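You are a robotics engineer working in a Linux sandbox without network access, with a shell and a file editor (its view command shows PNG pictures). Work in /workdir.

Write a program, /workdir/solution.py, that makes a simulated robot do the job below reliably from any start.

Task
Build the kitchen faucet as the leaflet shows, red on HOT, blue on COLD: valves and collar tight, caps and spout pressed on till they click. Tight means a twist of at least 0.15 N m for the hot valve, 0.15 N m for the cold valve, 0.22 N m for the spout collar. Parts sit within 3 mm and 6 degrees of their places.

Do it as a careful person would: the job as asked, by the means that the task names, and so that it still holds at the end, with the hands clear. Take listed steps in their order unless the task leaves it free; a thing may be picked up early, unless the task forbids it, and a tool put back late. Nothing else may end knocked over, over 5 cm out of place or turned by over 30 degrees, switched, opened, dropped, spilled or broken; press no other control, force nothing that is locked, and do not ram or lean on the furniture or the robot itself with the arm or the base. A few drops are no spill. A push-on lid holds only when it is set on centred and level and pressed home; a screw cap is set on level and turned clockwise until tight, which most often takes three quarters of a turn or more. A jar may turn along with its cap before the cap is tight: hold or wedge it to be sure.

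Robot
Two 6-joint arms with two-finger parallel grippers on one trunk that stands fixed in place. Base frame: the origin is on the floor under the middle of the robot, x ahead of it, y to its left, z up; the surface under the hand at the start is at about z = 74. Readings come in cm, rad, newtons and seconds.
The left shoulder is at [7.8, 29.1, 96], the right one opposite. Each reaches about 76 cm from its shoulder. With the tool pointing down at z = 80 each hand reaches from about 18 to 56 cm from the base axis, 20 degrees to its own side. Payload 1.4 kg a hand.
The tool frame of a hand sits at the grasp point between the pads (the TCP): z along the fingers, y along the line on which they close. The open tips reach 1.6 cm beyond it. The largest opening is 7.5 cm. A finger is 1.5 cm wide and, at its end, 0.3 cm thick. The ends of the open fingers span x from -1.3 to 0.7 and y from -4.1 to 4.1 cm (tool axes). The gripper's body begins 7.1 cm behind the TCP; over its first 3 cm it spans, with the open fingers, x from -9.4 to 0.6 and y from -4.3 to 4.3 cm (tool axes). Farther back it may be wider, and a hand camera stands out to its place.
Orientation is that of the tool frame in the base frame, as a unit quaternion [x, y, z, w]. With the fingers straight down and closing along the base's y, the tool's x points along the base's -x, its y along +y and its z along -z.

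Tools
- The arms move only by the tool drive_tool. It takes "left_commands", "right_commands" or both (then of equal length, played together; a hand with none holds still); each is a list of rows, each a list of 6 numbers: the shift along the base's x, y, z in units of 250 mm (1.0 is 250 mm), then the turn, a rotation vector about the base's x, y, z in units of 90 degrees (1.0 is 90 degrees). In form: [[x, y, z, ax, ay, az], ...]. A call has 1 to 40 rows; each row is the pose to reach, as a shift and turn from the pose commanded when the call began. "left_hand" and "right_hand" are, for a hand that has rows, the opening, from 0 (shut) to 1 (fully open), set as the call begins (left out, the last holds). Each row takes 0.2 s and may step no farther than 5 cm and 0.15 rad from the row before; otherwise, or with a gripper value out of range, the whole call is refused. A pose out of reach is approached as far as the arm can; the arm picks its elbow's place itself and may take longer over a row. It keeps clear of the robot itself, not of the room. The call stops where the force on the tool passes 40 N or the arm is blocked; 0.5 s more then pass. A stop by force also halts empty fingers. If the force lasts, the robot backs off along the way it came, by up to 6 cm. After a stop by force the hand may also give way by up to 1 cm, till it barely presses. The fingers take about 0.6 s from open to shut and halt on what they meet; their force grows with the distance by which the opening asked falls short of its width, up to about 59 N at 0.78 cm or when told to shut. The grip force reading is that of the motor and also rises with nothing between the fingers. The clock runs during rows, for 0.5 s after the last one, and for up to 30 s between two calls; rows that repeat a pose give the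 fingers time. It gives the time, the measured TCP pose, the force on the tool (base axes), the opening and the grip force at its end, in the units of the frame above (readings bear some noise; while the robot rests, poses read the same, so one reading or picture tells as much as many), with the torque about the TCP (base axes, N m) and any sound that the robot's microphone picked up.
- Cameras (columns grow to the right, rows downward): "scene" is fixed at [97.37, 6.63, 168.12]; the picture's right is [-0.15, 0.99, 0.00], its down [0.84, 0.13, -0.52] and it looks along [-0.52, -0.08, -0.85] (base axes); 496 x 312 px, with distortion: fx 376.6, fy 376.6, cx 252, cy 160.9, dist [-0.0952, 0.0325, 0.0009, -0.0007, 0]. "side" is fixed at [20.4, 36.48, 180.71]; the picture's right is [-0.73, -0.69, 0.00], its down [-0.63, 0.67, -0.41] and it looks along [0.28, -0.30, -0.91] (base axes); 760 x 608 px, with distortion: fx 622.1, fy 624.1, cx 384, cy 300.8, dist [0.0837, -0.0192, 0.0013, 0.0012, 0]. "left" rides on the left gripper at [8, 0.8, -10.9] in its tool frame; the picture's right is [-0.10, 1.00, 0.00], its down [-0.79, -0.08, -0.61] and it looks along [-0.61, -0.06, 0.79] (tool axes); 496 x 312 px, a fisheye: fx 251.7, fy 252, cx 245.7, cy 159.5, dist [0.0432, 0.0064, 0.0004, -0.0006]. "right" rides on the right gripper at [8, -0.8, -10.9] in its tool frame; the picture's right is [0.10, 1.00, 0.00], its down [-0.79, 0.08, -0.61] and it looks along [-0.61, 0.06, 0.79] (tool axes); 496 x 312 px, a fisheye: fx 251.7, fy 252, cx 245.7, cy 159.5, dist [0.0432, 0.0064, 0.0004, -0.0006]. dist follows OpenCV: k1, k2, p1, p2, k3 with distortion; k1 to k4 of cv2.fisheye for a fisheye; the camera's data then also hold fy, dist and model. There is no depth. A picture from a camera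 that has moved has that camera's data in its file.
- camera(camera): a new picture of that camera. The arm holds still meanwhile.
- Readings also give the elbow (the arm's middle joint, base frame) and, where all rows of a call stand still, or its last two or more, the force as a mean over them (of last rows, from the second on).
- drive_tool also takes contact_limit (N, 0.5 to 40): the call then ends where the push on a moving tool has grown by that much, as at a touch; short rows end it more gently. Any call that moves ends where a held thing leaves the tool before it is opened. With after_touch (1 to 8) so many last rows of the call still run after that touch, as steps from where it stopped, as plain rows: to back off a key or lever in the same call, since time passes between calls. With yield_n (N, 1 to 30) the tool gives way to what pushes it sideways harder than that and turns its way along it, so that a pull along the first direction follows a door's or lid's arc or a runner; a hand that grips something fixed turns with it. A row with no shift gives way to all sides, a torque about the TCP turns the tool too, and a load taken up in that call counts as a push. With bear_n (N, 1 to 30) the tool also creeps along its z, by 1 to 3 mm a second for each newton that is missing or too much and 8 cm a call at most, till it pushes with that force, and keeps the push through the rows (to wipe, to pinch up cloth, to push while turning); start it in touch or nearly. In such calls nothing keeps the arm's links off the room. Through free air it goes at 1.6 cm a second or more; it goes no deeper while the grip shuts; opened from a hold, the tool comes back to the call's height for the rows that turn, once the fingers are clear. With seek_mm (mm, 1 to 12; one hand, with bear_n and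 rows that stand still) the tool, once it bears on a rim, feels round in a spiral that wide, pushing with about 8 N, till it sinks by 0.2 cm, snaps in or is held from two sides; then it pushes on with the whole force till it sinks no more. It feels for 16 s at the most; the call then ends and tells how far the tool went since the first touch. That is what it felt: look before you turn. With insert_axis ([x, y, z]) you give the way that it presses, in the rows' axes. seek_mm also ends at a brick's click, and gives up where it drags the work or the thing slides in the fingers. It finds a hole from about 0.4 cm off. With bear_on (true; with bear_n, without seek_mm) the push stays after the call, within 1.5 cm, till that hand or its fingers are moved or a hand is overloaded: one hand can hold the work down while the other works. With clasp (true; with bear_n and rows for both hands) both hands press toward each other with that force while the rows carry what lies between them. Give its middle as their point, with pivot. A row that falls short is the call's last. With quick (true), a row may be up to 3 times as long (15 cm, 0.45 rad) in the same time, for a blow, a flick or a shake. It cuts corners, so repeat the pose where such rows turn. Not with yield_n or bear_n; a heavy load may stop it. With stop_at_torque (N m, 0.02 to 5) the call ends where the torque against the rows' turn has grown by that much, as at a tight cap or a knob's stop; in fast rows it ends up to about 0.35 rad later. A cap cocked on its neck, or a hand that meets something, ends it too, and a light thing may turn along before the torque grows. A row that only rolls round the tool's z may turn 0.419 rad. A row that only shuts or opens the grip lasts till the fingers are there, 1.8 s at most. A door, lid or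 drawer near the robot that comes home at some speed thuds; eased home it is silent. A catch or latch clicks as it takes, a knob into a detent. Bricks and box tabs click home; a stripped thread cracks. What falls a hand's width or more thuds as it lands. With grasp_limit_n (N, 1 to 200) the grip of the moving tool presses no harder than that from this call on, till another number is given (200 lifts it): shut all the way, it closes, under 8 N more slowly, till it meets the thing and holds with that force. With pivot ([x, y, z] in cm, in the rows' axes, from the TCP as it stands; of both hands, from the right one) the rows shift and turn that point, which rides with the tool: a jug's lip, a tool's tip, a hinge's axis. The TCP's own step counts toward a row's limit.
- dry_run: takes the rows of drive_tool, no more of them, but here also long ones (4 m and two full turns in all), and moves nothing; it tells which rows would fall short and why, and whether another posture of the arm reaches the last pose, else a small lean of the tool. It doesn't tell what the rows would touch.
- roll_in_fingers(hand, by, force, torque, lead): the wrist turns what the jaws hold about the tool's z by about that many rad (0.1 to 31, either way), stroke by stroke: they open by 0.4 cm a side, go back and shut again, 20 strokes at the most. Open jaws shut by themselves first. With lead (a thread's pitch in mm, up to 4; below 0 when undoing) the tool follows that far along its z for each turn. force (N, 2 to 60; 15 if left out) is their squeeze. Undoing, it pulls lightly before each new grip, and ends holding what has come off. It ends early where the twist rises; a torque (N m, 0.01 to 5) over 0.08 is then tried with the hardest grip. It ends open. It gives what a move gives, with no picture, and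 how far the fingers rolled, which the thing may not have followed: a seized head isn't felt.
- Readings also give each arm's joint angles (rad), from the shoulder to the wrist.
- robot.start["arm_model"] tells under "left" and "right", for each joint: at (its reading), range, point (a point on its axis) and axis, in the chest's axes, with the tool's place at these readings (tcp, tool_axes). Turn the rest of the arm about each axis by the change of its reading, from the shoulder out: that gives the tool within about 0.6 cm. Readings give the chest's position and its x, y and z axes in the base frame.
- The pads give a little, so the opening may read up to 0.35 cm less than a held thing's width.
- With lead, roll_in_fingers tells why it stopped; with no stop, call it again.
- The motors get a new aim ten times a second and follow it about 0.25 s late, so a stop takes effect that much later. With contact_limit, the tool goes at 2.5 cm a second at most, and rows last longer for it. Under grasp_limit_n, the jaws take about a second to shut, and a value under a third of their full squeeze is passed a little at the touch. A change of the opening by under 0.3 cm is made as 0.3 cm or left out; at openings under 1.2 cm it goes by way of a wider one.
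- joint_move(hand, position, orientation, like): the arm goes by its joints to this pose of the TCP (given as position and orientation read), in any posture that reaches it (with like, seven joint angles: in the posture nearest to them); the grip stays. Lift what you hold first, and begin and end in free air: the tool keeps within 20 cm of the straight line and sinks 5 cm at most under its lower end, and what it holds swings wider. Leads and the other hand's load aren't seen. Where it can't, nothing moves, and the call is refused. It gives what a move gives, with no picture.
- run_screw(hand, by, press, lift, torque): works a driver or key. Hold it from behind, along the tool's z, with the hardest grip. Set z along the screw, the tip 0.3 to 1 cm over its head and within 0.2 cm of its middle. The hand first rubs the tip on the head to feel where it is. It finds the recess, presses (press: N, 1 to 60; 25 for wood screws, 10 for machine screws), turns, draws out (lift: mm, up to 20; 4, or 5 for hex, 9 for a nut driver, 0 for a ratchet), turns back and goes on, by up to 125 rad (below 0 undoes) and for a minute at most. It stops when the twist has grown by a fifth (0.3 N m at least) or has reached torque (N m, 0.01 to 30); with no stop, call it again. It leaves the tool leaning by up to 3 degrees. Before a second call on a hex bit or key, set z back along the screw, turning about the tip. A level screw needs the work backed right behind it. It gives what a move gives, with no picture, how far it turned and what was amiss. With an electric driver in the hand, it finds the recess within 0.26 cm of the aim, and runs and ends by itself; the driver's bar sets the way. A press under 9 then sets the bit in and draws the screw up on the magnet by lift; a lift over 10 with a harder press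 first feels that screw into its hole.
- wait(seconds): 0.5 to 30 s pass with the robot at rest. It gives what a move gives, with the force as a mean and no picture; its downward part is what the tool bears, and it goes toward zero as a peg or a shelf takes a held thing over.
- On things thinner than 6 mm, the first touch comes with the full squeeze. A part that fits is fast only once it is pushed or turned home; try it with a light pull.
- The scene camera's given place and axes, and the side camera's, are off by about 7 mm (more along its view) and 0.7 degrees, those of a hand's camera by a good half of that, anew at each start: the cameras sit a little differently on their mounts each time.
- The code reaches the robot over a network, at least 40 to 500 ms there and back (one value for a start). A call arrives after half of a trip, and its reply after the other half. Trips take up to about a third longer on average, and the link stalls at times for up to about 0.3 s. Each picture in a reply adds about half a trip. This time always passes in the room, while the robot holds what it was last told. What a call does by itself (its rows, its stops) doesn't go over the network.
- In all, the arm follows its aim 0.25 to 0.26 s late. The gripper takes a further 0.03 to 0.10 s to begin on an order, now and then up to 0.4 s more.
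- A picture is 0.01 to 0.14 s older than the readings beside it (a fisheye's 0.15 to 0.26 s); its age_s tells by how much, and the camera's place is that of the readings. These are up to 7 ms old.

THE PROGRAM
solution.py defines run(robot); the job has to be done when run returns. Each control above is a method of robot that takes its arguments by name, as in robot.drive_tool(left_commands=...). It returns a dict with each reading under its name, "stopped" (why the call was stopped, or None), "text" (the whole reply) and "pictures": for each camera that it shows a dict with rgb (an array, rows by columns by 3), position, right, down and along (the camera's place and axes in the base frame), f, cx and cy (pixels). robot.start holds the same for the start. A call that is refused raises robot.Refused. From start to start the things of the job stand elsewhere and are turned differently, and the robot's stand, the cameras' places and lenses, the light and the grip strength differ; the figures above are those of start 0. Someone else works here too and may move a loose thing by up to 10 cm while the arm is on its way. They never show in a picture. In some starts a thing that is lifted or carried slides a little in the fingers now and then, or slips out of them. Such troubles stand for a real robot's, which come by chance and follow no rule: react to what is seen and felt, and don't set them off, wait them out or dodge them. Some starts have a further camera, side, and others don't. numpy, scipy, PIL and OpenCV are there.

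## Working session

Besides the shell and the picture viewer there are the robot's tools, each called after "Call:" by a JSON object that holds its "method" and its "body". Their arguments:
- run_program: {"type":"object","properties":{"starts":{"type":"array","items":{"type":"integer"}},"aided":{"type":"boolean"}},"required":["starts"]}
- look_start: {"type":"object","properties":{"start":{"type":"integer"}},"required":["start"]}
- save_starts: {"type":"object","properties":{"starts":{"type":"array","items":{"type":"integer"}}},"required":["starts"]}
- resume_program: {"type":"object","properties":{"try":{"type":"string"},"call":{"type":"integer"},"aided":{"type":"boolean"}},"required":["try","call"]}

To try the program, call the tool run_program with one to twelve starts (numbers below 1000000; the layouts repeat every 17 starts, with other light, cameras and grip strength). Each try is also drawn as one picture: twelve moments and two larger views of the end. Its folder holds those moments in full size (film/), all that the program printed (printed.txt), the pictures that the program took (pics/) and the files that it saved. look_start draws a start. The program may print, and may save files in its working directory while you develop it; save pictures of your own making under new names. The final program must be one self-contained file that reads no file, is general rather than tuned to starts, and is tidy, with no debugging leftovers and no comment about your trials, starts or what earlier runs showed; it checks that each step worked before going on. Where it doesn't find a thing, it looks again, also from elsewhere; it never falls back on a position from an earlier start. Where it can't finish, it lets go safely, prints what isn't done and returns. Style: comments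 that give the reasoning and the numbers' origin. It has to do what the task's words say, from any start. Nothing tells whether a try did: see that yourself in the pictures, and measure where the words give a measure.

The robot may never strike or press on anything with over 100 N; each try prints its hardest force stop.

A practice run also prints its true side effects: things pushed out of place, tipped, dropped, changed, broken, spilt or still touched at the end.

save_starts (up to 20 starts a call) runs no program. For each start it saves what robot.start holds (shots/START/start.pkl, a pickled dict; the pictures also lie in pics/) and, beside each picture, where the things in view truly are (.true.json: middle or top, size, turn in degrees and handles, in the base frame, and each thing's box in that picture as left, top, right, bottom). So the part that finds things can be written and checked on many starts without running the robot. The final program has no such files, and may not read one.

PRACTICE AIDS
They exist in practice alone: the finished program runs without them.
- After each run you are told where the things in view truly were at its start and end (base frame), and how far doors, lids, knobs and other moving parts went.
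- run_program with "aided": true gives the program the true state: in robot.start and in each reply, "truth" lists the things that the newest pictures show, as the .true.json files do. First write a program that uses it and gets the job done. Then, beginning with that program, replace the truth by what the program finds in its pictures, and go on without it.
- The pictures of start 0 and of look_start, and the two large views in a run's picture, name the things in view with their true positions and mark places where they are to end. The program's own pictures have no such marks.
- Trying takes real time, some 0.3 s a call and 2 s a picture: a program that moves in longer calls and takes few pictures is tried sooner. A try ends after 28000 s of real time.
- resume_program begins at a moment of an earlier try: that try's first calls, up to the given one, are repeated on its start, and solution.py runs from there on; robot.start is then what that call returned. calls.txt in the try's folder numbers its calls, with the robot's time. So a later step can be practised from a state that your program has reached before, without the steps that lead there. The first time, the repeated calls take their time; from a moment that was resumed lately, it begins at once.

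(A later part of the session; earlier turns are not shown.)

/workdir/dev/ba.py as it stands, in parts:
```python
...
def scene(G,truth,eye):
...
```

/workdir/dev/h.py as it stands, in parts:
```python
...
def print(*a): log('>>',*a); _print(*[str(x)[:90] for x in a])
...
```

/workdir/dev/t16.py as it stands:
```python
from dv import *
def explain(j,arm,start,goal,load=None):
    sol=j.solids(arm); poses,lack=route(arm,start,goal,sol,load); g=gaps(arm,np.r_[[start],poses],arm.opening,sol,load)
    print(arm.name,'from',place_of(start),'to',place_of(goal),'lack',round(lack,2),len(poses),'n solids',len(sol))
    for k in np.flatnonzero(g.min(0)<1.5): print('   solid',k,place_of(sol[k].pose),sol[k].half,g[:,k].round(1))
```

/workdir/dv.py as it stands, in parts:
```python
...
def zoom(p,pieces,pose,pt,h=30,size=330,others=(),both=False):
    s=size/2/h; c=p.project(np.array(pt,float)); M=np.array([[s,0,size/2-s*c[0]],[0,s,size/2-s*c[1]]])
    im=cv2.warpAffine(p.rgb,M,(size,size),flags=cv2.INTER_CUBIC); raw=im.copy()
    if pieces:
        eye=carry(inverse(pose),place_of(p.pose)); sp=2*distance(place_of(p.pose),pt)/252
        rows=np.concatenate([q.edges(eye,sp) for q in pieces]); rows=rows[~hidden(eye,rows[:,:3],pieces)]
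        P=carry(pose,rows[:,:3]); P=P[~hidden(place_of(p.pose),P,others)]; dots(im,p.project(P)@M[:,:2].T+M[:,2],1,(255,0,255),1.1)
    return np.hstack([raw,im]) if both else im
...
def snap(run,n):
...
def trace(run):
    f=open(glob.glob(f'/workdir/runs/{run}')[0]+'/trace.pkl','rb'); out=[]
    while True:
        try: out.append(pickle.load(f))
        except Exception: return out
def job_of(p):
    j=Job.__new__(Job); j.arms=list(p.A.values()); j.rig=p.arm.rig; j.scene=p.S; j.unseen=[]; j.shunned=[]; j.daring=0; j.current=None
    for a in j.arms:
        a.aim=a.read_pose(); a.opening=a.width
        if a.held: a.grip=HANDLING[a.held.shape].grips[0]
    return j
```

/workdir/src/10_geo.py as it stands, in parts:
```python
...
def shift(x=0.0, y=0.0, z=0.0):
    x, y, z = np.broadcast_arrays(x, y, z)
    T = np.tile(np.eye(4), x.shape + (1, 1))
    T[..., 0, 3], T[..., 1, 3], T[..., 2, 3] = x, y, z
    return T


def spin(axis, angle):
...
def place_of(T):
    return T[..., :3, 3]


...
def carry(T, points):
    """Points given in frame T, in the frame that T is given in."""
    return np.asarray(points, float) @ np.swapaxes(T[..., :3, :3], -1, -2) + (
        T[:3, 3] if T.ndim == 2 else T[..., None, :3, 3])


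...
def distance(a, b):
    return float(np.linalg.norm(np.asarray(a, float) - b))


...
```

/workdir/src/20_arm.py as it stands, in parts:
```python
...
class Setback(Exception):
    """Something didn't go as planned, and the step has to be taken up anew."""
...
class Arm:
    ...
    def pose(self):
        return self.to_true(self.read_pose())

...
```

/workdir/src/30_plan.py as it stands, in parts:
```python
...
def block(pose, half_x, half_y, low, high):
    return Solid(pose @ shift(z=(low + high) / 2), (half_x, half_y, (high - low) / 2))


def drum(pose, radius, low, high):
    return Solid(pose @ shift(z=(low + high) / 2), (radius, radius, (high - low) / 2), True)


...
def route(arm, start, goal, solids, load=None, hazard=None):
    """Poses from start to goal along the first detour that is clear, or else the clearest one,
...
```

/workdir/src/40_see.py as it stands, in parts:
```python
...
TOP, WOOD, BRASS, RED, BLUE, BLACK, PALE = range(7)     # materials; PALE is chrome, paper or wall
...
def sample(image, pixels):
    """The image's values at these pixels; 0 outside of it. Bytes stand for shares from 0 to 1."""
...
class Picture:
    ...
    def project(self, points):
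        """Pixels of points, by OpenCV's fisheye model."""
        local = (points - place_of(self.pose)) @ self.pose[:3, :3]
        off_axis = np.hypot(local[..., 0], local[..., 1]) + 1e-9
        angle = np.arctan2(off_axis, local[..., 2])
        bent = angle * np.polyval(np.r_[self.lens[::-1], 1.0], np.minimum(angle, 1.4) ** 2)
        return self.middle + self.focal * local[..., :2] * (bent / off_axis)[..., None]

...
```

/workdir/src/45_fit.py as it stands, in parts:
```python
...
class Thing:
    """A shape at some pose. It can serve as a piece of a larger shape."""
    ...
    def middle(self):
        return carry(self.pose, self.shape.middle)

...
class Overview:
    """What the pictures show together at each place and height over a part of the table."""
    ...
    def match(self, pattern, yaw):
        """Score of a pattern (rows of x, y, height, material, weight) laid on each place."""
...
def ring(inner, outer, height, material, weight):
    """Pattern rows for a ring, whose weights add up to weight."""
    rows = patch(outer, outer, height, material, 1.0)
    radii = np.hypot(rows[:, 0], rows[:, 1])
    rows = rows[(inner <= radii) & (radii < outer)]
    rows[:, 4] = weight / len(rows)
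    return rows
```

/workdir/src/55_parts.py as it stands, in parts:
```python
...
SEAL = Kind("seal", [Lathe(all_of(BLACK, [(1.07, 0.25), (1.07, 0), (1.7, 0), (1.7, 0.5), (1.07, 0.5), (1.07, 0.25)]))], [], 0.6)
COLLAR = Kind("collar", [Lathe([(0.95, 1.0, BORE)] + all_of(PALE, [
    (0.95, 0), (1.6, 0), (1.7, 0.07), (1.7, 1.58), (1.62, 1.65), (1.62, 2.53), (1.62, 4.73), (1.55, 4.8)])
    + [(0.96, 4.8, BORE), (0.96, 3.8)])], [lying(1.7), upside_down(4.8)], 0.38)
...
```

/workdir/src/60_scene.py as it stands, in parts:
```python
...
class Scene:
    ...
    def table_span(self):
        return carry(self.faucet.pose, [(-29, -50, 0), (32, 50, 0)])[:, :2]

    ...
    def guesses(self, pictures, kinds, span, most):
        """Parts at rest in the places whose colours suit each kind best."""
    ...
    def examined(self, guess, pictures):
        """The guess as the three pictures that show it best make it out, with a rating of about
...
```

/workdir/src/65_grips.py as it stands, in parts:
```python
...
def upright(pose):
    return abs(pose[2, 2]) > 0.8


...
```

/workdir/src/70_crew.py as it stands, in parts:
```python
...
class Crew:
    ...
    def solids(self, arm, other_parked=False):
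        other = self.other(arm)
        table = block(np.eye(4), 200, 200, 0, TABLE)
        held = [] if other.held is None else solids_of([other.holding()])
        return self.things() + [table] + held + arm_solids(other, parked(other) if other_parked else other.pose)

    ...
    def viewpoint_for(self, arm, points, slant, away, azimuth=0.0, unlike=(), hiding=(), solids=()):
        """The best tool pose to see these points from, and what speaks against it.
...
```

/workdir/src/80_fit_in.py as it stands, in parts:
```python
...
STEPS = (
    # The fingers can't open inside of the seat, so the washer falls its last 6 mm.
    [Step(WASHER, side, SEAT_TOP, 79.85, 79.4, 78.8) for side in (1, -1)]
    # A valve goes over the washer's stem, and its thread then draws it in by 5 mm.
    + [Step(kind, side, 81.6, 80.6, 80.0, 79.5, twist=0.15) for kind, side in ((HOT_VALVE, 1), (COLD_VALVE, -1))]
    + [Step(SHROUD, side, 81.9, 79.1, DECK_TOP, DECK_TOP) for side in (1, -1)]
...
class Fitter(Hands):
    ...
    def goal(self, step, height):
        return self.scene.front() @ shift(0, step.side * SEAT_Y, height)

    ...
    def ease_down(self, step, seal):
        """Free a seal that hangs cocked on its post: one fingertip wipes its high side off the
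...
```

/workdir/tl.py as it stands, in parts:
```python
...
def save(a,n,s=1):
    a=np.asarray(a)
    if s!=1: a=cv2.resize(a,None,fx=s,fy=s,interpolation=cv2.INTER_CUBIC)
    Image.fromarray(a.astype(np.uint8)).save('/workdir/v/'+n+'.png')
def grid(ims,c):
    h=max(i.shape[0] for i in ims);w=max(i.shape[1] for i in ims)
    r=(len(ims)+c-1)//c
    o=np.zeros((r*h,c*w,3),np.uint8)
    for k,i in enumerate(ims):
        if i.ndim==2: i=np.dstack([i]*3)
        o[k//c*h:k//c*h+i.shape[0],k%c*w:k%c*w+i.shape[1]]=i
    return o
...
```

Call:
{"method": "run_program", "body": {"starts": [51,52,53,54,55,56,57,58,59,60,61,62], "aided": true}}

```text
start 51: the program ran to its end; ended at 549 s after 327 calls; force stops 0; side effects: none; picture: runs/030_start51/film.png
truly, at the start (base frame, cm): jumper washer middle [47.2, 17.1, 75.4], turned 38.0 degrees; valve shroud middle [60.0, 43.0, 76.6], turned -166.0 degrees; cross handle middle [33.1, -19.2, 74.8], turned -92.0 degrees; jumper washer middle [49.6, 31.9, 75.4], turned 157.0 degrees; valve shroud middle [33.9, 35.2, 76.6], turned 42.0 degrees; cross handle middle [63.7, 2.5, 74.8], turned -162.0 degrees; spout seal middle [54.6, -19.0, 74.2], turned -76.0 degrees; hot valve middle [69.2, 14.2, 75.3], turned 27.0 degrees; hot index cap middle [58.4, -18.9, 74.8], turned 150.0 degrees; cold valve middle [29.1, 17.0, 75.3], turned 100.0 degrees; cold index cap middle [32.6, -4.6, 74.8], turned 77.0 degrees; spout collar middle [40.0, 24.6, 75.7], turned -15.0 degrees; swan neck spout middle [60.7, -36.0, 83.5], turned -78.0 degrees; valve board middle [56.5, 29.0, 75.2], turned -90.0 degrees; spout board middle [59.2, -33.2, 75.6], turned -78.0 degrees
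truly, at the end (base frame, cm): jumper washer middle [47.2, 17.1, 75.4], turned 38.0 degrees; valve shroud middle [60.0, 43.0, 76.6], turned -166.0 degrees; cross handle middle [33.1, -19.2, 74.8], turned -92.0 degrees; jumper washer middle [49.6, 31.9, 75.4], turned 157.0 degrees; valve shroud middle [33.9, 35.2, 76.6], turned 42.0 degrees; cross handle middle [63.7, 2.5, 74.8], turned -162.0 degrees; spout seal middle [53.5, 0.0, 78.6], turned -57.0 degrees; hot valve middle [69.2, 14.2, 75.3], turned 27.0 degrees; hot index cap middle [58.4, -18.9, 74.8], turned 150.0 degrees; cold valve middle [29.1, 17.0, 75.3], turned 100.0 degrees; cold index cap middle [32.6, -4.6, 74.8], turned 77.0 degrees; spout collar middle [55.8, 24.5, 77.4], turned 48.0 degrees; swan neck spout middle [60.7, -36.0, 83.5], turned -78.0 degrees; valve board middle [57.2, 29.1, 75.2], turned -87.0 degrees; spout board middle [59.2, -33.2, 75.6], turned -78.0 degrees
truly, parts that move: tea box lid turns from 0 (shut) to 150 (open) degrees: -0 at the start, -0 to -0 on the way, -0 at the end
Setback: stopped in row 9 (left hand): the held thing left the tool; the commanded pose is
Giving up: dev: too many searches
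Not done: collar, spout

start 52: the program ran to its end; ended at 359 s after 249 calls; force stops 0; side effects: none; picture: runs/030_start52/film.png
truly, at the start (base frame, cm): jumper washer middle [34.0, 16.5, 75.4], turned -165.0 degrees; valve shroud middle [40.5, 27.2, 76.6], turned -21.0 degrees; cross handle middle [37.8, -12.5, 74.8], turned -20.0 degrees; jumper washer middle [68.9, 29.7, 75.4], turned -19.0 degrees; valve shroud middle [37.7, 40.7, 76.6], turned 148.0 degrees; cross handle middle [28.1, 0.1, 74.8], turned -65.0 degrees; spout seal middle [52.1, -17.0, 74.2], turned 128.0 degrees; hot valve middle [39.9, -1.2, 75.3], turned -71.0 degrees; hot index cap middle [35.3, 8.7, 74.8], turned -102.0 degrees; cold valve middle [32.4, 23.8, 75.3], turned 109.0 degrees; cold index cap middle [41.8, 18.1, 74.8], turned 132.0 degrees; spout collar middle [27.0, -11.0, 75.7], turned 59.0 degrees; swan neck spout middle [44.0, -35.0, 83.5], turned -87.0 degrees; spout board middle [43.0, -32.0, 75.6], turned -87.0 degrees; valve board middle [51.5, 29.0, 75.2], turned -90.0 degrees
truly, at the end (base frame, cm): jumper washer middle [34.0, 16.5, 75.4], turned -165.0 degrees; valve shroud middle [40.5, 27.2, 76.6], turned -21.0 degrees; cross handle middle [37.8, -12.5, 74.8], turned -20.0 degrees; jumper washer middle [68.9, 29.7, 75.4], turned -19.0 degrees; valve shroud middle [37.7, 40.7, 76.6], turned 148.0 degrees; cross handle middle [28.1, 0.1, 74.8], turned -65.0 degrees; spout seal middle [48.9, -0.1, 80.1], turned -165.0 degrees; hot valve middle [39.9, -1.2, 75.3], turned -71.0 degrees; hot index cap middle [35.3, 8.7, 74.8], turned -102.0 degrees; cold valve middle [32.4, 23.8, 75.3], turned 109.0 degrees; cold index cap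 middle [41.8, 18.1, 74.8], turned 132.0 degrees; spout collar middle [27.0, -11.0, 75.7], turned 59.0 degrees; swan neck spout middle [44.0, -35.0, 83.5], turned -87.0 degrees; spout board middle [43.0, -32.0, 75.6], turned -87.0 degrees; valve board middle [51.5, 29.0, 75.2], turned -90.0 degrees
Setback: no clear way was found
Setback: the seal isn't where it was
Setback: no clear way was found
Setback: no clear way was found
Setback: no clear way was found
Setback: no clear way was found
Setback: no clear way was found
Giving up: it went wrong too often
Not done: seal, collar, spout

start 53: the program ran to its end; ended at 905 s after 469 calls; force stops 0; side effects: none; picture: runs/030_start53/film.png
truly, at the start (base frame, cm): jumper washer middle [32.2, 22.0, 75.4], turned -146.0 degrees; valve shroud middle [26.3, 26.6, 76.6], turned -107.0 degrees; cross handle middle [28.0, -5.8, 74.8], turned -90.0 degrees; jumper washer middle [50.6, 3.6, 75.4], turned -127.0 degrees; valve shroud middle [20.5, -4.6, 76.6], turned -111.0 degrees; cross handle middle [26.3, -17.6, 74.8], turned 41.0 degrees; spout seal middle [48.7, -22.4, 74.2], turned 147.0 degrees; hot valve middle [18.4, 14.5, 75.3], turned -132.0 degrees; hot index cap middle [28.4, 2.9, 74.8], turned -91.0 degrees; cold valve middle [47.8, 12.0, 75.3], turned -61.0 degrees; cold index cap middle [21.4, 2.5, 74.8], turned 34.0 degrees; spout collar middle [24.7, -28.2, 75.7], turned -165.0 degrees; swan neck spout middle [41.6, -39.0, 83.5], turned -95.0 degrees; valve board middle [41.5, 24.0, 75.2], turned -90.0 degrees; spout board middle [41.0, -36.0, 75.6], turned -95.0 degrees; faucet leaflet middle [65.6, 2.7, 87.3], turned -88.0 degrees
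truly, at the end (base frame, cm): jumper washer middle [32.2, 22.0, 75.4], turned -146.0 degrees; valve shroud middle [26.3, 26.6, 76.6], turned -107.0 degrees; cross handle middle [28.0, -5.8, 74.8], turned -90.0 degrees; jumper washer middle [50.6, 3.6, 75.4], turned -127.0 degrees; valve shroud middle [20.5, -4.6, 76.6], turned -111.0 degrees; cross handle middle [26.2, -17.7, 74.8], turned 46.0 degrees; spout seal middle [38.5, -5.0, 78.6], turned 171.0 degrees; hot valve middle [18.4, 14.5, 75.3], turned -132.0 degrees; hot index cap middle [28.4, 2.9, 74.8], turned -91.0 degrees; cold valve middle [47.8, 12.0, 75.3], turned -61.0 degrees; cold index cap middle [21.4, 2.5, 74.8], turned 34.0 degrees; spout collar middle [38.5, -5.0, 81.3], turned -147.0 degrees; swan neck spout middle [35.3, -19.6, 75.8], turned 112.0 degrees; spout board middle [41.0, -36.3, 75.6], turned -93.0 degrees; valve board middle [41.5, 24.0, 75.2], turned -90.0 degrees
Setback: the fingers didn't catch the collar
Setback: dev drop
Setback: the spout is out of reach
Setback: the spout is out of reach
Setback: the spout is out of reach
Setback: the spout is out of reach
Setback: the spout is out of reach
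Setback: the spout is out of reach
Giving up: it went wrong too often
Not done: spout

start 54: the program ran to its end; ended at 594 s after 344 calls; force stops 0; side effects: none; picture: runs/030_start54/film.png
truly, at the start (base frame, cm): jumper washer middle [31.3, 25.9, 75.4], turned 54.0 degrees; valve shroud middle [55.0, 32.6, 76.6], turned 117.0 degrees; cross handle middle [24.3, -9.7, 74.8], turned -111.0 degrees; jumper washer middle [30.1, 1.4, 75.4], turned 74.0 degrees; valve shroud middle [34.6, 12.1, 76.6], turned 67.0 degrees; cross handle middle [21.6, 1.7, 74.8], turned 96.0 degrees; spout seal middle [38.1, -37.6, 74.2], turned 96.0 degrees; hot valve middle [23.2, 32.3, 75.3], turned -88.0 degrees; hot index cap middle [52.9, 2.0, 74.8], turned -111.0 degrees; cold valve middle [18.9, 23.2, 75.3], turned -172.0 degrees; cold index cap middle [55.4, -3.6, 74.8], turned 75.0 degrees; spout collar middle [24.8, 11.1, 75.7], turned -111.0 degrees; swan neck spout middle [50.4, -33.5, 83.5], turned -69.0 degrees; spout board middle [48.5, -31.0, 75.6], turned -69.0 degrees; valve board middle [46.5, 24.0, 75.2], turned -90.0 degrees
truly, at the end (base frame, cm): jumper washer middle [31.3, 25.9, 75.4], turned 54.0 degrees; valve shroud middle [55.0, 32.6, 76.6], turned 117.0 degrees; cross handle middle [24.3, -9.7, 74.8], turned -111.0 degrees; jumper washer middle [30.1, 1.4, 75.4], turned 74.0 degrees; valve shroud middle [34.6, 12.1, 76.6], turned 67.0 degrees; cross handle middle [21.6, 1.7, 74.8], turned 96.0 degrees; spout seal middle [43.5, -5.0, 78.6], turned 169.0 degrees; hot valve middle [23.2, 32.3, 75.3], turned -88.0 degrees; hot index cap middle [52.9, 2.0, 74.8], turned -111.0 degrees; cold valve middle [18.9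, 23.2, 75.3], turned -172.0 degrees; cold index cap middle [55.4, -3.6, 74.8], turned 75.0 degrees; spout collar middle [43.5, -5.0, 81.3], turned 121.0 degrees; swan neck spout middle [38.0, -5.0, 90.1], turned -90.0 degrees; valve board middle [46.5, 24.0, 75.2], turned -90.0 degrees; spout board middle [48.4, -31.0, 75.6], turned -69.0 degrees
The faucet is built.

start 55: the program ran to its end; ended at 924 s after 505 calls; force stops 0; side effects: mixer spout on the floor; picture: runs/030_start55/film.png
truly, at the start (base frame, cm): jumper washer middle [42.2, 32.3, 75.4], turned -42.0 degrees; valve shroud middle [20.2, 29.6, 76.6], turned -154.0 degrees; cross handle middle [30.8, -10.5, 74.8], turned 91.0 degrees; jumper washer middle [29.0, 23.8, 75.4], turned 175.0 degrees; valve shroud middle [33.4, 0.0, 76.6], turned -96.0 degrees; cross handle middle [28.7, 13.7, 74.8], turned 176.0 degrees; spout seal middle [25.0, -2.7, 74.2], turned -153.0 degrees; hot valve middle [61.9, 40.0, 75.3], turned 169.0 degrees; hot index cap middle [56.9, 5.2, 74.8], turned -58.0 degrees; cold valve middle [58.5, 11.2, 75.3], turned -167.0 degrees; cold index cap middle [20.2, 7.6, 74.8], turned -137.0 degrees; spout collar middle [55.1, 20.5, 75.7], turned -83.0 degrees; swan neck spout middle [39.9, -31.2, 83.5], turned -75.0 degrees; valve board middle [53.6, 34.4, 75.2], turned -105.0 degrees; spout board middle [38.3, -28.5, 75.6], turned -75.0 degrees; faucet leaflet middle [72.1, 11.6, 87.3], turned -94.0 degrees
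truly, at the end (base frame, cm): jumper washer middle [42.2, 32.3, 75.4], turned -42.0 degrees; valve shroud middle [20.2, 29.6, 76.6], turned -154.0 degrees; cross handle middle [30.8, -10.5, 74.8], turned 91.0 degrees; jumper washer middle [29.0, 23.8, 75.4], turned 175.0 degrees; valve shroud middle [33.4, 0.0, 76.6], turned -96.0 degrees; cross handle middle [28.7, 13.7, 74.8], turned 176.0 degrees; spout seal middle [43.5, 5.0, 78.6], turned -133.0 degrees; hot valve middle [61.9, 40.0, 75.3], turned 169.0 degrees; hot index cap middle [56.9, 5.2, 74.8], turned -58.0 degrees; cold valve middle [58.5, 11.2, 75.3], turned -167.0 degrees; cold index cap middle [20.2, 7.6, 74.8], turned -137.0 degrees; spout collar middle [43.5, 5.0, 81.3], turned 120.0 degrees; swan neck spout middle [82.6, -25.0, 1.1], turned -151.0 degrees; spout board middle [38.1, -28.5, 75.6], turned -75.0 degrees; valve board middle [53.6, 34.4, 75.2], turned -105.0 degrees
truly, parts that move: tea box lid turns from 0 (shut) to 150 (open) degrees: -0 at the start, -0 to -0 on the way, -0 at the end
Setback: dev drop
Giving up: dev: too many searches
Not done: spout

start 56: the program ran to its end; ended at 767 s after 497 calls; force stops 0; side effects: none; picture: runs/030_start56/film.png
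truly, at the start (base frame, cm): jumper washer middle [44.8, 12.0, 75.4], turned 30.0 degrees; valve shroud middle [34.8, 10.8, 76.6], turned -51.0 degrees; cross handle middle [40.2, -16.6, 74.8], turned -163.0 degrees; jumper washer middle [47.6, 30.0, 75.4], turned -95.0 degrees; valve shroud middle [40.4, 24.1, 76.6], turned 156.0 degrees; cross handle middle [44.6, -27.6, 74.8], turned 50.0 degrees; spout seal middle [63.6, -29.9, 75.2], turned -98.0 degrees; hot valve middle [61.5, 32.2, 75.3], turned 141.0 degrees; hot index cap middle [37.0, -34.8, 74.8], turned 173.0 degrees; cold valve middle [29.5, 29.7, 75.3], turned -44.0 degrees; cold index cap middle [61.2, -17.9, 74.8], turned -141.0 degrees; spout collar middle [39.6, -4.1, 75.7], turned -118.0 degrees; swan neck spout middle [67.7, -36.5, 83.5], turned -54.0 degrees; valve board middle [56.5, 24.2, 75.2], turned -83.0 degrees
truly, at the end (base frame, cm): jumper washer middle [44.8, 12.0, 75.4], turned 30.0 degrees; valve shroud middle [34.8, 10.8, 76.6], turned -51.0 degrees; cross handle middle [34.1, -24.0, 74.8], turned -161.0 degrees; jumper washer middle [47.6, 30.0, 75.4], turned -95.0 degrees; valve shroud middle [40.4, 24.1, 76.6], turned 156.0 degrees; cross handle middle [44.6, -27.6, 74.8], turned 50.0 degrees; spout seal middle [53.5, -5.0, 78.6], turned -77.0 degrees; hot valve middle [61.5, 32.2, 75.3], turned 141.0 degrees; hot index cap middle [37.0, -34.8, 74.8], turned 173.0 degrees; cold valve middle [29.5, 29.7, 75.3], turned -44.0 degrees; cold index cap middle [61.2, -17.9, 74.8], turned -141.0 degrees; spout collar middle [53.5, -5.0, 81.3], turned 95.0 degrees; swan neck spout middle [48.0, -5.1, 90.1], turned -89.0 degrees; valve board middle [56.5, 24.2, 75.2], turned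 -83.0 degrees
truly, parts that move: tea box lid turns from 0 (shut) to 150 (open) degrees: -0 at the start, -0 to -0 on the way, -0 at the end
Setback: stopped in row 12 (right hand): the held thing left the tool; the commanded pose 
The faucet is built.

start 57: the program ran to its end; ended at 963 s after 565 calls; force stops 0; side effects: none; picture: runs/030_start57/film.png
truly, at the start (base frame, cm): jumper washer middle [57.0, 44.5, 75.4], turned 66.0 degrees; valve shroud middle [35.1, 39.2, 76.6], turned 4.0 degrees; cross handle middle [36.5, 7.5, 74.8], turned -141.0 degrees; jumper washer middle [42.5, 17.6, 75.4], turned 160.0 degrees; valve shroud middle [46.4, -4.2, 76.6], turned -47.0 degrees; cross handle middle [33.3, -5.7, 74.8], turned 163.0 degrees; spout seal middle [28.7, -19.2, 74.8], turned 45.0 degrees; hot valve middle [64.9, 36.6, 75.3], turned -123.0 degrees; hot index cap middle [43.1, 44.1, 74.8], turned 73.0 degrees; cold valve middle [51.7, 25.9, 75.4], turned -115.0 degrees; cold index cap middle [41.4, 32.8, 74.8], turned 35.0 degrees; spout collar middle [34.5, 27.1, 75.7], turned -7.0 degrees; swan neck spout middle [40.9, -26.7, 83.5], turned -89.0 degrees; spout board middle [40.0, -23.7, 75.6], turned -89.0 degrees; valve board middle [54.8, 33.2, 75.2], turned -96.0 degrees
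truly, at the end (base frame, cm): jumper washer middle [57.0, 44.5, 75.4], turned 66.0 degrees; valve shroud middle [35.1, 39.2, 76.6], turned 4.0 degrees; cross handle middle [36.5, 7.5, 74.8], turned -141.0 degrees; jumper washer middle [42.5, 17.6, 75.4], turned 160.0 degrees; valve shroud middle [46.5, -4.1, 76.6], turned -47.0 degrees; cross handle middle [33.3, -5.7, 74.8], turned 163.0 degrees; spout seal middle [53.5, 5.0, 78.6], turned 114.0 degrees; hot valve middle [64.9, 36.6, 75.3], turned -123.0 degrees; hot index cap middle [43.1, 44.1, 74.8], turned 73.0 degrees; cold valve middle [51.7, 25.9, 75.4], turned -115.0 degrees; cold index cap middle [41.4, 32.8, 74.8], turned 35.0 degrees; spout collar middle [53.5, 5.0, 81.3], turned 125.0 degrees; swan neck spout middle [47.4, -16.0, 77.0], turned -133.0 degrees; spout board middle [39.8, -24.1, 75.6], turned -90.0 degrees; valve board middle [54.8, 33.2, 75.2], turned -96.0 degrees
truly, parts that move: tea box lid turns from 0 (shut) to 150 (open) degrees: -0 at the start, -0 to -0 on the way, -0 at the end
Setback: dev drop
Setback: the spout isn't where it was
Giving up: dev: too many searches
Not done: spout

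start 58: the program ran to its end; ended at 612 s after 413 calls; force stops 0; side effects: none; picture: runs/030_start58/film.png
truly, at the start (base frame, cm): jumper washer middle [33.4, 24.8, 75.4], turned 8.0 degrees; valve shroud middle [22.2, 10.2, 76.6], turned 2.0 degrees; cross handle middle [51.5, -15.0, 74.8], turned -171.0 degrees; jumper washer middle [31.8, 14.6, 75.4], turned -60.0 degrees; valve shroud middle [32.8, 36.4, 76.6], turned 98.0 degrees; cross handle middle [31.6, -36.7, 74.8], turned 120.0 degrees; spout seal middle [25.3, -23.2, 74.2], turned 2.0 degrees; hot valve middle [39.6, 13.6, 75.3], turned -172.0 degrees; hot index cap middle [19.8, -29.2, 74.8], turned -9.0 degrees; cold valve middle [24.5, 33.4, 75.3], turned 115.0 degrees; cold index cap middle [33.6, 7.2, 74.8], turned -135.0 degrees; spout collar middle [33.0, -2.5, 75.7], turned 41.0 degrees; swan neck spout middle [51.5, -39.1, 83.5], turned -90.0 degrees; valve board middle [46.5, 24.0, 75.2], turned -90.0 degrees; spout board middle [50.7, -36.1, 75.6], turned -90.0 degrees
truly, at the end (base frame, cm): jumper washer middle [33.4, 24.8, 75.4], turned 8.0 degrees; valve shroud middle [22.2, 10.2, 76.6], turned 2.0 degrees; cross handle middle [51.5, -15.0, 74.8], turned -171.0 degrees; jumper washer middle [31.8, 14.6, 75.4], turned -60.0 degrees; valve shroud middle [32.8, 36.4, 76.6], turned 98.0 degrees; cross handle middle [31.6, -36.7, 74.8], turned 120.0 degrees; spout seal middle [43.5, -5.0, 78.6], turned 20.0 degrees; hot valve middle [39.6, 13.6, 75.3], turned -172.0 degrees; hot index cap middle [19.8, -29.2, 74.8], turned -9.0 degrees; cold valve middle [24.5, 33.4, 75.3], turned 115.0 degrees; cold index cap middle [33.6, 7.2, 74.8], turned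 -135.0 degrees; spout collar middle [43.5, -5.0, 81.3], turned -44.0 degrees; swan neck spout middle [38.0, -5.1, 90.1], turned -89.0 degrees; valve board middle [46.5, 24.0, 75.2], turned -90.0 degrees; spout board middle [50.6, -36.0, 75.6], turned -90.0 degrees
The faucet is built.

start 59: the program ran to its end; ended at 1117 s after 632 calls; force stops 0; side effects: none; picture: runs/030_start59/film.png
truly, at the start (base frame, cm): jumper washer middle [18.7, 13.6, 75.4], turned -109.0 degrees; valve shroud middle [24.8, 47.0, 76.6], turned 26.0 degrees; cross handle middle [25.3, -31.0, 74.8], turned -173.0 degrees; jumper washer middle [23.4, 30.3, 75.4], turned -149.0 degrees; valve shroud middle [25.1, 18.7, 76.6], turned 65.0 degrees; cross handle middle [21.3, -9.8, 74.8], turned -75.0 degrees; spout seal middle [25.7, -7.0, 74.2], turned -61.0 degrees; hot valve middle [49.5, 36.1, 75.3], turned -97.0 degrees; hot index cap middle [24.4, 1.5, 74.8], turned 110.0 degrees; cold valve middle [42.0, 44.6, 75.3], turned 12.0 degrees; cold index cap middle [21.1, 39.2, 74.8], turned -131.0 degrees; spout collar middle [30.3, 8.2, 75.7], turned -168.0 degrees; swan neck spout middle [47.4, -27.2, 83.5], turned -91.0 degrees; valve board middle [41.5, 34.0, 75.2], turned -90.0 degrees; spout board middle [46.6, -24.2, 75.6], turned -91.0 degrees; faucet leaflet middle [65.2, 18.0, 87.3], turned -93.0 degrees
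truly, at the end (base frame, cm): jumper washer middle [18.7, 13.6, 75.4], turned -109.0 degrees; valve shroud middle [24.8, 47.0, 76.6], turned 26.0 degrees; cross handle middle [25.3, -31.0, 74.8], turned -173.0 degrees; jumper washer middle [23.4, 30.3, 75.4], turned -149.0 degrees; valve shroud middle [25.1, 18.7, 76.6], turned 65.0 degrees; cross handle middle [21.3, -9.8, 74.8], turned -75.0 degrees; spout seal middle [38.5, 5.0, 78.6], turned -39.0 degrees; hot valve middle [49.5, 36.1, 75.3], turned -97.0 degrees; hot index cap middle [24.4, 1.5, 74.8], turned 110.0 degrees; cold valve middle [42.0, 44.6, 75.3], turned 12.0 degrees; cold index cap middle [21.1, 39.2, 74.8], turned -131.0 degrees; spout collar middle [38.5, 5.0, 81.3], turned 132.0 degrees; swan neck spout middle [36.9, -4.0, 77.2], turned -129.0 degrees; valve board middle [41.5, 34.0, 75.2], turned -90.0 degrees; spout board middle [46.6, -24.2, 75.6], turned -92.0 degrees
truly, parts that move: tea box lid turns from 0 (shut) to 150 (open) degrees: -0 at the start, -0 to -0 on the way, -0 at the end
Setback: dev drop
Giving up: dev: too many searches
Not done: spout

start 60: the program ran to its end; ended at 742 s after 421 calls; force stops 0; side effects: none; picture: runs/030_start60/film.png
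truly, at the start (base frame, cm): jumper washer middle [50.8, 26.3, 75.4], turned 63.0 degrees; valve shroud middle [65.5, 29.7, 76.6], turned 126.0 degrees; cross handle middle [45.7, 4.2, 74.8], turned -41.0 degrees; jumper washer middle [35.9, 44.5, 75.4], turned -3.0 degrees; valve shroud middle [36.1, 0.7, 76.6], turned -171.0 degrees; cross handle middle [40.1, -9.1, 74.8], turned 46.0 degrees; spout seal middle [64.6, 0.2, 74.2], turned 58.0 degrees; hot valve middle [51.8, 44.4, 76.3], turned 130.0 degrees; hot index cap middle [30.7, 10.0, 74.8], turned 178.0 degrees; cold valve middle [28.9, 32.4, 75.3], turned 156.0 degrees; cold index cap middle [67.1, 15.9, 74.8], turned 175.0 degrees; spout collar middle [37.1, 9.8, 75.7], turned -113.0 degrees; swan neck spout middle [52.7, -29.6, 83.5], turned -105.0 degrees; valve board middle [53.9, 38.6, 75.2], turned -110.0 degrees; spout board middle [52.7, -26.5, 75.6], turned -105.0 degrees
truly, at the end (base frame, cm): jumper washer middle [50.8, 26.3, 75.4], turned 63.0 degrees; valve shroud middle [65.5, 29.7, 76.6], turned 126.0 degrees; cross handle middle [45.7, 4.2, 74.8], turned -41.0 degrees; jumper washer middle [35.9, 44.5, 75.4], turned -3.0 degrees; valve shroud middle [36.0, 0.7, 76.6], turned -171.0 degrees; cross handle middle [40.1, -9.1, 74.8], turned 46.0 degrees; spout seal middle [53.5, 5.0, 78.6], turned 115.0 degrees; hot valve middle [51.8, 44.4, 76.3], turned 130.0 degrees; hot index cap middle [30.7, 10.0, 74.8], turned 178.0 degrees; cold valve middle [28.9, 32.4, 75.3], turned 156.0 degrees; cold index cap middle [67.1, 15.9, 74.8], turned 175.0 degrees; spout collar middle [53.5, 5.0, 81.3], turned 120.0 degrees; swan neck spout middle [48.0, 5.0, 90.1], turned -90.0 degrees;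 valve board middle [53.9, 38.6, 75.2], turned -110.0 degrees; spout board middle [51.9, -26.3, 75.6], turned -107.0 degrees
Setback: the collar doesn't show where it should
The faucet is built.

start 61: the program ran to its end; ended at 961 s after 546 calls; force stops 0; side effects: none; picture: runs/030_start61/film.png
truly, at the start (base frame, cm): jumper washer middle [32.0, 41.0, 75.4], turned -57.0 degrees; valve shroud middle [31.6, 26.7, 76.6], turned 129.0 degrees; cross handle middle [25.6, -4.4, 74.8], turned 21.0 degrees; jumper washer middle [39.6, 43.2, 75.4], turned 109.0 degrees; valve shroud middle [38.7, -2.0, 76.6], turned 15.0 degrees; cross handle middle [28.7, -22.4, 74.8], turned -145.0 degrees; spout seal middle [59.3, -13.6, 75.0], turned -171.0 degrees; hot valve middle [46.1, 29.7, 76.3], turned -145.0 degrees; hot index cap middle [59.4, 1.2, 74.8], turned -168.0 degrees; cold valve middle [52.6, 24.7, 75.4], turned -101.0 degrees; cold index cap middle [32.5, 18.1, 74.8], turned -171.0 degrees; spout collar middle [35.2, 9.2, 75.7], turned -156.0 degrees; swan neck spout middle [57.6, -24.9, 83.5], turned -86.0 degrees; valve board middle [50.7, 32.5, 75.2], turned -101.0 degrees; spout board middle [56.6, -22.0, 75.6], turned -86.0 degrees
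truly, at the end (base frame, cm): jumper washer middle [32.0, 41.0, 75.4], turned -57.0 degrees; valve shroud middle [31.6, 26.7, 76.6], turned 129.0 degrees; cross handle middle [25.6, -4.4, 74.8], turned 21.0 degrees; jumper washer middle [39.6, 43.2, 75.4], turned 109.0 degrees; valve shroud middle [38.7, -2.0, 76.6], turned 15.0 degrees; cross handle middle [28.7, -22.4, 74.8], turned -145.0 degrees; spout seal middle [48.4, 5.0, 78.6], turned -180.0 degrees; hot valve middle [46.1, 29.7, 76.3], turned -145.0 degrees; hot index cap middle [59.4, 1.2, 74.8], turned -168.0 degrees; cold valve middle [52.6, 24.7, 75.4], turned -101.0 degrees; cold index cap middle [32.5, 18.1, 74.8], turned -171.0 degrees; spout collar middle [48.5, 5.0, 81.3], turned -110.0 degrees; swan neck spout middle [43.0, 5.1, 90.1], turned -91.0 degrees; valve board middle [50.7, 32.5, 75.2], turned -101.0 degrees; spout board middle [57.8, -22.3, 75.6], turned -83.0 degrees
truly, parts that move: tea box lid turns from 0 (shut) to 150 (open) degrees: -0 at the start, -0 to -0 on the way, -0 at the end
Setback: stopped in row 7 (left hand): the held thing left the tool; the commanded pose is
Setback: dev drop
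The faucet is built.

start 62: the program ran to its end; ended at 745 s after 546 calls; force stops 0; side effects: none; picture: runs/030_start62/film.png
truly, at the start (base frame, cm): jumper washer middle [44.9, 21.3, 75.4], turned -151.0 degrees; valve shroud middle [33.2, 27.0, 76.6], turned -96.0 degrees; cross handle middle [40.1, -14.9, 74.8], turned 51.0 degrees; jumper washer middle [38.8, 24.4, 75.4], turned -149.0 degrees; valve shroud middle [39.2, 4.6, 76.6], turned -147.0 degrees; cross handle middle [36.1, -28.9, 74.8], turned 1.0 degrees; spout seal middle [70.9, -34.3, 74.9], turned 156.0 degrees; hot valve middle [39.8, 32.0, 75.3], turned -80.0 degrees; hot index cap middle [57.6, 20.1, 74.8], turned -42.0 degrees; cold valve middle [65.6, 39.5, 75.4], turned 83.0 degrees; cold index cap middle [32.6, -10.9, 74.8], turned -58.0 degrees; spout collar middle [35.6, -3.0, 75.7], turned 130.0 degrees; swan neck spout middle [63.1, -30.1, 83.5], turned -80.0 degrees; spout board middle [61.8, -27.3, 75.6], turned -80.0 degrees; valve board middle [61.9, 31.3, 75.2], turned -97.0 degrees
truly, at the end (base frame, cm): jumper washer middle [44.9, 21.3, 75.4], turned -151.0 degrees; valve shroud middle [33.2, 27.0, 76.6], turned -96.0 degrees; cross handle middle [40.1, -14.9, 74.8], turned 51.0 degrees; jumper washer middle [38.8, 24.4, 75.4], turned -149.0 degrees; valve shroud middle [39.2, 4.6, 76.6], turned -147.0 degrees; cross handle middle [36.1, -28.9, 74.8], turned 1.0 degrees; spout seal middle [53.5, 0.0, 78.6], turned -119.0 degrees; hot valve middle [39.8, 32.0, 75.3], turned -80.0 degrees; hot index cap middle [57.6, 20.1, 74.8], turned -42.0 degrees; cold valve middle [65.6, 39.5, 75.4], turned 83.0 degrees; cold index cap middle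 [32.6, -10.9, 74.8], turned -58.0 degrees; spout collar middle [53.5, 0.0, 81.3], turned -161.0 degrees; swan neck spout middle [48.0, 0.0, 90.1], turned -90.0 degrees
truly, parts that move: tea box lid turns from 0 (shut) to 150 (open) degrees: -0 at the start, -0 to -0 on the way, -0 at the end
Setback: the seal doesn't show where it should
Setback: the seal isn't where it was
The faucet is built.
```

```bash
cd /workdir; ./lg 030 51 0 2000 260 | tail -14; ./lg 030 52 0 2000 230 | tail -32 | head -20
```

```text
[148 226s] inspect pic 39 1.33 0.51/209 0.52/218 moved [ 0.29 -0.32 0.02] err [-0.1 0.12 -0.09] tilt 90/90 true [40.0, 24.6, 75.7] yaw -15.0
[148 226s] next_move collar left grip 0 cost 2.3 tilt 23>68 from [39.39 24.56 75.61] rest None
[155 239s] take pic 40 0.50/209 0.52/218 0.46/207 width 3.32 force 58.8 hold [ 3.14 -0. 2.07]
[156 242s] ! stopped in row 9 (left hand): the held thing left the tool
[157 243s] insert SETBACK stopped in row 9 (left hand): the held thing left the tool
[157 243s] >> Setback: stopped in row 9 (left hand): the held thing left the tool
[158 244s] search pic 40 for ['collar'] near [45.25 23.39 86.73] {'reach': (12.830194339616977)} found [] truth [('spout collar', [40.0, 24.6, 75.7], 90)]
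[158 244s] STEP collar
[165 266s] check pic 42 BLIND False rating 0.37 0.18/223 0.11/229 off [-0.86 0.15 0.06] err [ -2.6 -24.68 4.38] tilt 16/180 true [55.8, 24.5, 77.4] yaw 48.0
[235 379s] search pic 65 for ['collar'] near None {'away': 30.0} found [] truth [('spout collar', [55.8, 24.5, 77.4], 180)]
[326 540s] search pic 95 for ['collar'] near None {'away': 24.0} found [] truth [('spout collar', [55.8, 24.5, 77.4], 180)]
[326 540s] >> Giving up: dev: too many searches
[327 549s] >> Not done: collar, spout
[327 549s] END cpu 58 MB 290 pics 95
[148 209s] ease_down SETBACK no clear way was found
[148 209s] >> Setback: no clear way was found
[173 237s] search pic 47 for ['seal'] near [49.19 2.45 80.83] {'reach': (11.652271164185825)} found [] truth [('spout seal', [48.9, -0.1, 80.1], 40)]
[173 237s] STEP seal
[180 251s] check pic 49 BLIND False rating 0.78 0.32/109 0.63/107 off [ 1.12 -0.03 1.93] err [0.86 0.02 0.36] tilt 46/40 true [48.9, -0.1, 80.1] yaw -165.0
[180 251s] next_move seal left grip 3 cost 3.4 tilt 23>45 from [50.22 2.45 80.46] rest (([27.48, -9.05, 74. ]), )
[189 268s] inspect SETBACK the seal isn't where it was
[189 268s] >> Setback: the seal isn't where it was
[217 300s] search pic 61 for ['seal'] near [50.22 2.45 80.46] {'reach': (11.652271164185825)} found [] truth [('spout seal', [48.9, -0.1, 80.1], 40)]
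[217 300s] STEP seal
[224 314s] check pic 63 BLIND False rating 0.68 0.36/107 0.50/75 off [ 0.95 -0.03 0.87] err [ 0.7 -0.01 -0.72] tilt 55/40 true [48.9, -0.1, 80.1] yaw -165.0
[224 314s] ease_down SETBACK no clear way was found
[224 314s] >> Setback: no clear way was found
[224 314s] STEP seal
[230 324s] check pic 65 BLIND False rating 0.64 0.42/113 0.36/105 off [ 0.11 -0.08 1.46] err [-0.18 -0. -0.07] tilt 32/40 true [48.9, -0.1, 80.1] yaw -165.0
[230 324s] ease_down SETBACK no clear way was found
[230 324s] >> Setback: no clear way was found
[230 324s] STEP seal
[236 333s] check pic 67 BLIND False rating 0.67 0.37/107 0.48/75 off [ 1.02 -0.04 0.81] err [ 0.77 -0.02 -0.78] tilt 55/40 true [48.9, -0.1, 80.1] yaw -165.0
[236 333s] ease_down SETBACK no clear way was found
```

```bash
cd /workdir && ./lg 030 52 130 148 230 | tail -5; python3 - <<'E'
exec(open('dev/t16.py').read())
p=snap('030_start52',65); j=job_of(p); step=STEPS[10]
for a in j.arms: print(a.name,place_of(a.pose))
import types
def go(arm,goal,**k):
    explain(j,arm,arm.pose,goal); print(arm.opening,goal[:3,2],goal[:3,1]); raise Setback('x')
j.go=go; j.park=lambda a:None
seal=Thing(SEAL,j.goal(step,80.1)@shift(.3)@spin(Y,0.6)@shift(*-SEAL.middle))
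try: j.ease_down(step,seal)
except Setback: pass
print([(q.shape.name,q.middle.round(1).tolist()) for q in j.scene.loose])
ims=[]
for n in range(41,96):
    p=snap('030_start51',n); m=carry(p.G,(55.8,24.5,77.4)); u=p.project(m)
    if sample(p.free,u[None])[0]>.5: ims.append((distance(place_of(p.pose),m),n,lab(zoom(p,None,None,m,h=50,size=240),str(n))))
ims.sort(key=lambda x:x[0]); print([(round(d),n) for d,n,_ in ims]); save(grid([x[2] for x in ims[:5]],5),'s')
E
```

```text
[147 202s] check pic 39 False rating 1.08 0.72/81 0.63/112 off [ 0.24 -0.05 1.65] err [-0.04 0.01 0.1 ] tilt 42/40 true [48.9, -0.1, 80.1] yaw -165.0
[148 209s] ease_down SETBACK no clear way was found
[148 209s] >> Setback: no clear way was found
left [49.02  1.16 86.23]
right [ 25.09 -33.09 102.94]
left from [49.02  1.16 86.23] to [50.82  2.54 85.51] lack -0.8 14 n solids 45
7.5 [ 0.01 -0.31 -0.95] [1.   0.05 0.  ]
[('hot valve', [40.3, 0.9, 75.4]), ('cold cap', [41.5, 20.6, 74.8]), ('handle', [28.6, 1.8, 75.0]), ('cold valve', [31.8, 25.7, 75.5]), ('spout', [45.9, -33.0, 83.5]), ('hot cap', [35.3, 10.6, 74.9]), ('washer', [67.7, 33.0, 75.4]), ('washer', [33.8, 18.5, 75.5]), ('shroud', [39.6, 29.3, 76.8]), ('handle', [39.0, -10.8, 74.9]), ('shroud', [36.0, 42.8, 76.6]), ('collar', [55.6, -34.2, 75.7])]
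[(22, 66), (25, 77), (25, 76), (26, 63), (27, 75), (28, 65), (30, 61), (30, 60), (30, 81), (35, 72), (37, 41), (41, 80), (42, 92), (45, 47), (45, 88), (45, 90), (47, 94), (47, 55), (49, 50), (50, 44), (50, 52), (50, 86), (61, 95), (67, 87), (70, 56), (79, 54)]
```

View /workdir/v/s.png

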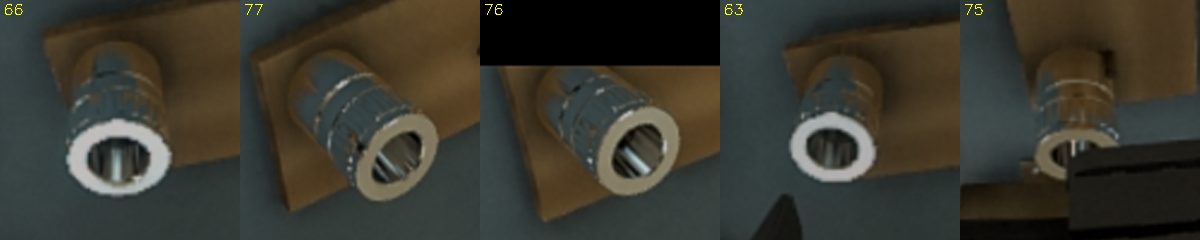

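```bash
cd /workdir && python3 - <<'E'
exec(open('dev/t16.py').read())
p=snap('030_start52',65); j=job_of(p); step=STEPS[10]
def go(arm,goal,**k):
    poses,lack=route(arm,arm.pose,goal,j.solids(arm)); print(arm.name,round(lack,1),place_of(goal),goal[:3,2],goal[:3,1])
    if lack>2 and not getattr(j,'told',0): j.told=1; explain(j,arm,arm.pose,goal)
    raise Setback('x')
j.go=go; j.park=lambda a:None
for yaw in np.arange(-3,3.1,.75):
    seal=Thing(SEAL,j.goal(step,80.1)@spin(Z,yaw)@shift(.3)@spin(Y,0.7)@shift(*-SEAL.middle))
    try: j.ease_down(step,seal)
    except Setback: pass
P=[snap('030_start51',n) for n in range(43,66)]; S=P[-1].S; m=carry(P[-1].G,(55.8,24.5,77.4))
G=S.guesses(P,[COLLAR],S.table_span(),6)
for g in G: q=S.examined(g,P); print(g.middle,upright(g.pose),round(q.rating,2),round(distance(g.middle,m),1))
view=Overview(P,m[:2]-8,m[:2]+8,ground=S.ground,trust=S.trust)
for pat in (COLLAR.patterns[0][1],np.r_[ring(1.05,1.65,4.8,PALE,1.),ring(2.0,3.0,4.8,PALE,-.7),ring(0,.8,4.8,PALE,-.3)]):
    s=view.match(pat,0); i=np.unravel_index(s.argmax(),s.shape); print(s.max(),view.grid[i]-m[:2])
print(S.examined(Thing(COLLAR,shift(*m[:2],75)),P).rating)
E
```

```text
left -0.8 [47.07  2.02 85.51] [ 0.07 -0.31 -0.95] [0.98 0.22 0.  ]
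left -1.3 [47.81  0.92 85.51] [ 0.25 -0.19 -0.95] [0.61 0.8  0.  ]
left -2.3 [49.08  0.54 85.51] [ 0.31  0.01 -0.95] [-0.05  1.    0.  ]
left 15.7 [49.87  0.68 85.42] [ 0.  0. -1.] [ 0.68 -0.73  0.  ]
left from [49.02  1.16 86.23] to [49.87  0.68 85.42] lack 15.69 26 n solids 45
   solid 9 [48.96  2.48 79.5 ] [0.89 0.89 1.1 ] [ 3.   3.   3.   3.   3.   3.   3.   3.   3.   3.   3.   3.   3.   3.   3.   3.   3.   3.   3.   3.   3.   3.   3.   2.3 -0.2  3.   3. ]
left -0.8 [50.9   2.54 85.51] [ 0.01 -0.31 -0.95] [1.   0.05 0.  ]
left -0.8 [50.41  3.77 85.51] [ 0.21 -0.23 -0.95] [0.73 0.68 0.  ]
left -1.9 [48.9   4.42 85.51] [ 0.31  0.01 -0.95] [-0.05  1.    0.  ]
left -0.8 [47.24  3.53 85.42] [ 0.  0. -1.] [ 0.68 -0.73  0.  ]
left -0.8 [47.02  2.36 85.51] [ 0.01 -0.31 -0.95] [1.   0.05 0.  ]
[33.99 35.59 76.4 ] True 0.55 24.1
[25.49 48.34 76.4 ] True 0.0 38.3
[ 25.74 -48.66  76.4 ] True 0.0 78.8
[83.24 48.34 76.4 ] True 0.0 36.9
[46.74 48.34 76.4 ] True 0.0 25.5
[58.24 48.59 76.4 ] True 0.0 24.4
[82.24 48.59 75.7 ] False 0.0 36.3
[26.24 48.59 75.7 ] False 0.0 37.9
[ 26.49 -48.91  75.7 ] False 0.34 78.7
[45.99 48.84 75.7 ] False 0.0 26.3
[57.24 48.84 75.7 ] False 0.0 24.6
[33.99 35.59 75.7 ] False 0.0 24.1
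0.16300482 [1.75 1.25]
0.68048245 [0.   0.25]
1.463518715067587
```

```bash
cd /workdir && python3 - <<'E'
exec(open('dev/t16.py').read())
p=snap('030_start51',40); j=job_of(p); T={t['n']:t for t in trace('030_start51')}; t=T[157]; arm=p.A['left']
from scipy.spatial.transform import Rotation as Ro
r=dict(j.rig.readings); r['left_position']=place_of(t['read']).tolist(); r['left_orientation']=Ro.from_matrix(t['read'][:3,:3]).as_quat().tolist(); r['left_gripper_width']=t['w']; j.rig.readings=r; arm.opening=0
print(place_of(arm.pose),arm.pose[:3,2],t['q'])
S=j.scene; S.loose=[q for q in S.loose if q.shape is not COLLAR]
j.unseen=[block(S.faucet.pose,40,50,0,81),drum(shift(45.25,23.39),12.83,0,89)]
tool,cost=j.viewpoint_for(arm,np.array([[45.,23,74.8]]),0.3,25.5); print(cost)
explain(j,arm,arm.pose,tool)
E
```

```text
[46.32 23.45 87.75] [-0.14 -0.05 -0.99] [0.126, 0.932, 0.0, 0.909, 1.412, 1.529, 0.15]
0.21815651305312814
left from [46.32 23.45 87.75] to [43.02 22.57 94.84] lack 0.0 3 n solids 47
   solid 1 [45.25 23.39 44.5 ] [12.83 12.83 44.5 ] [-10.1   0.7   3.    3. ]
```

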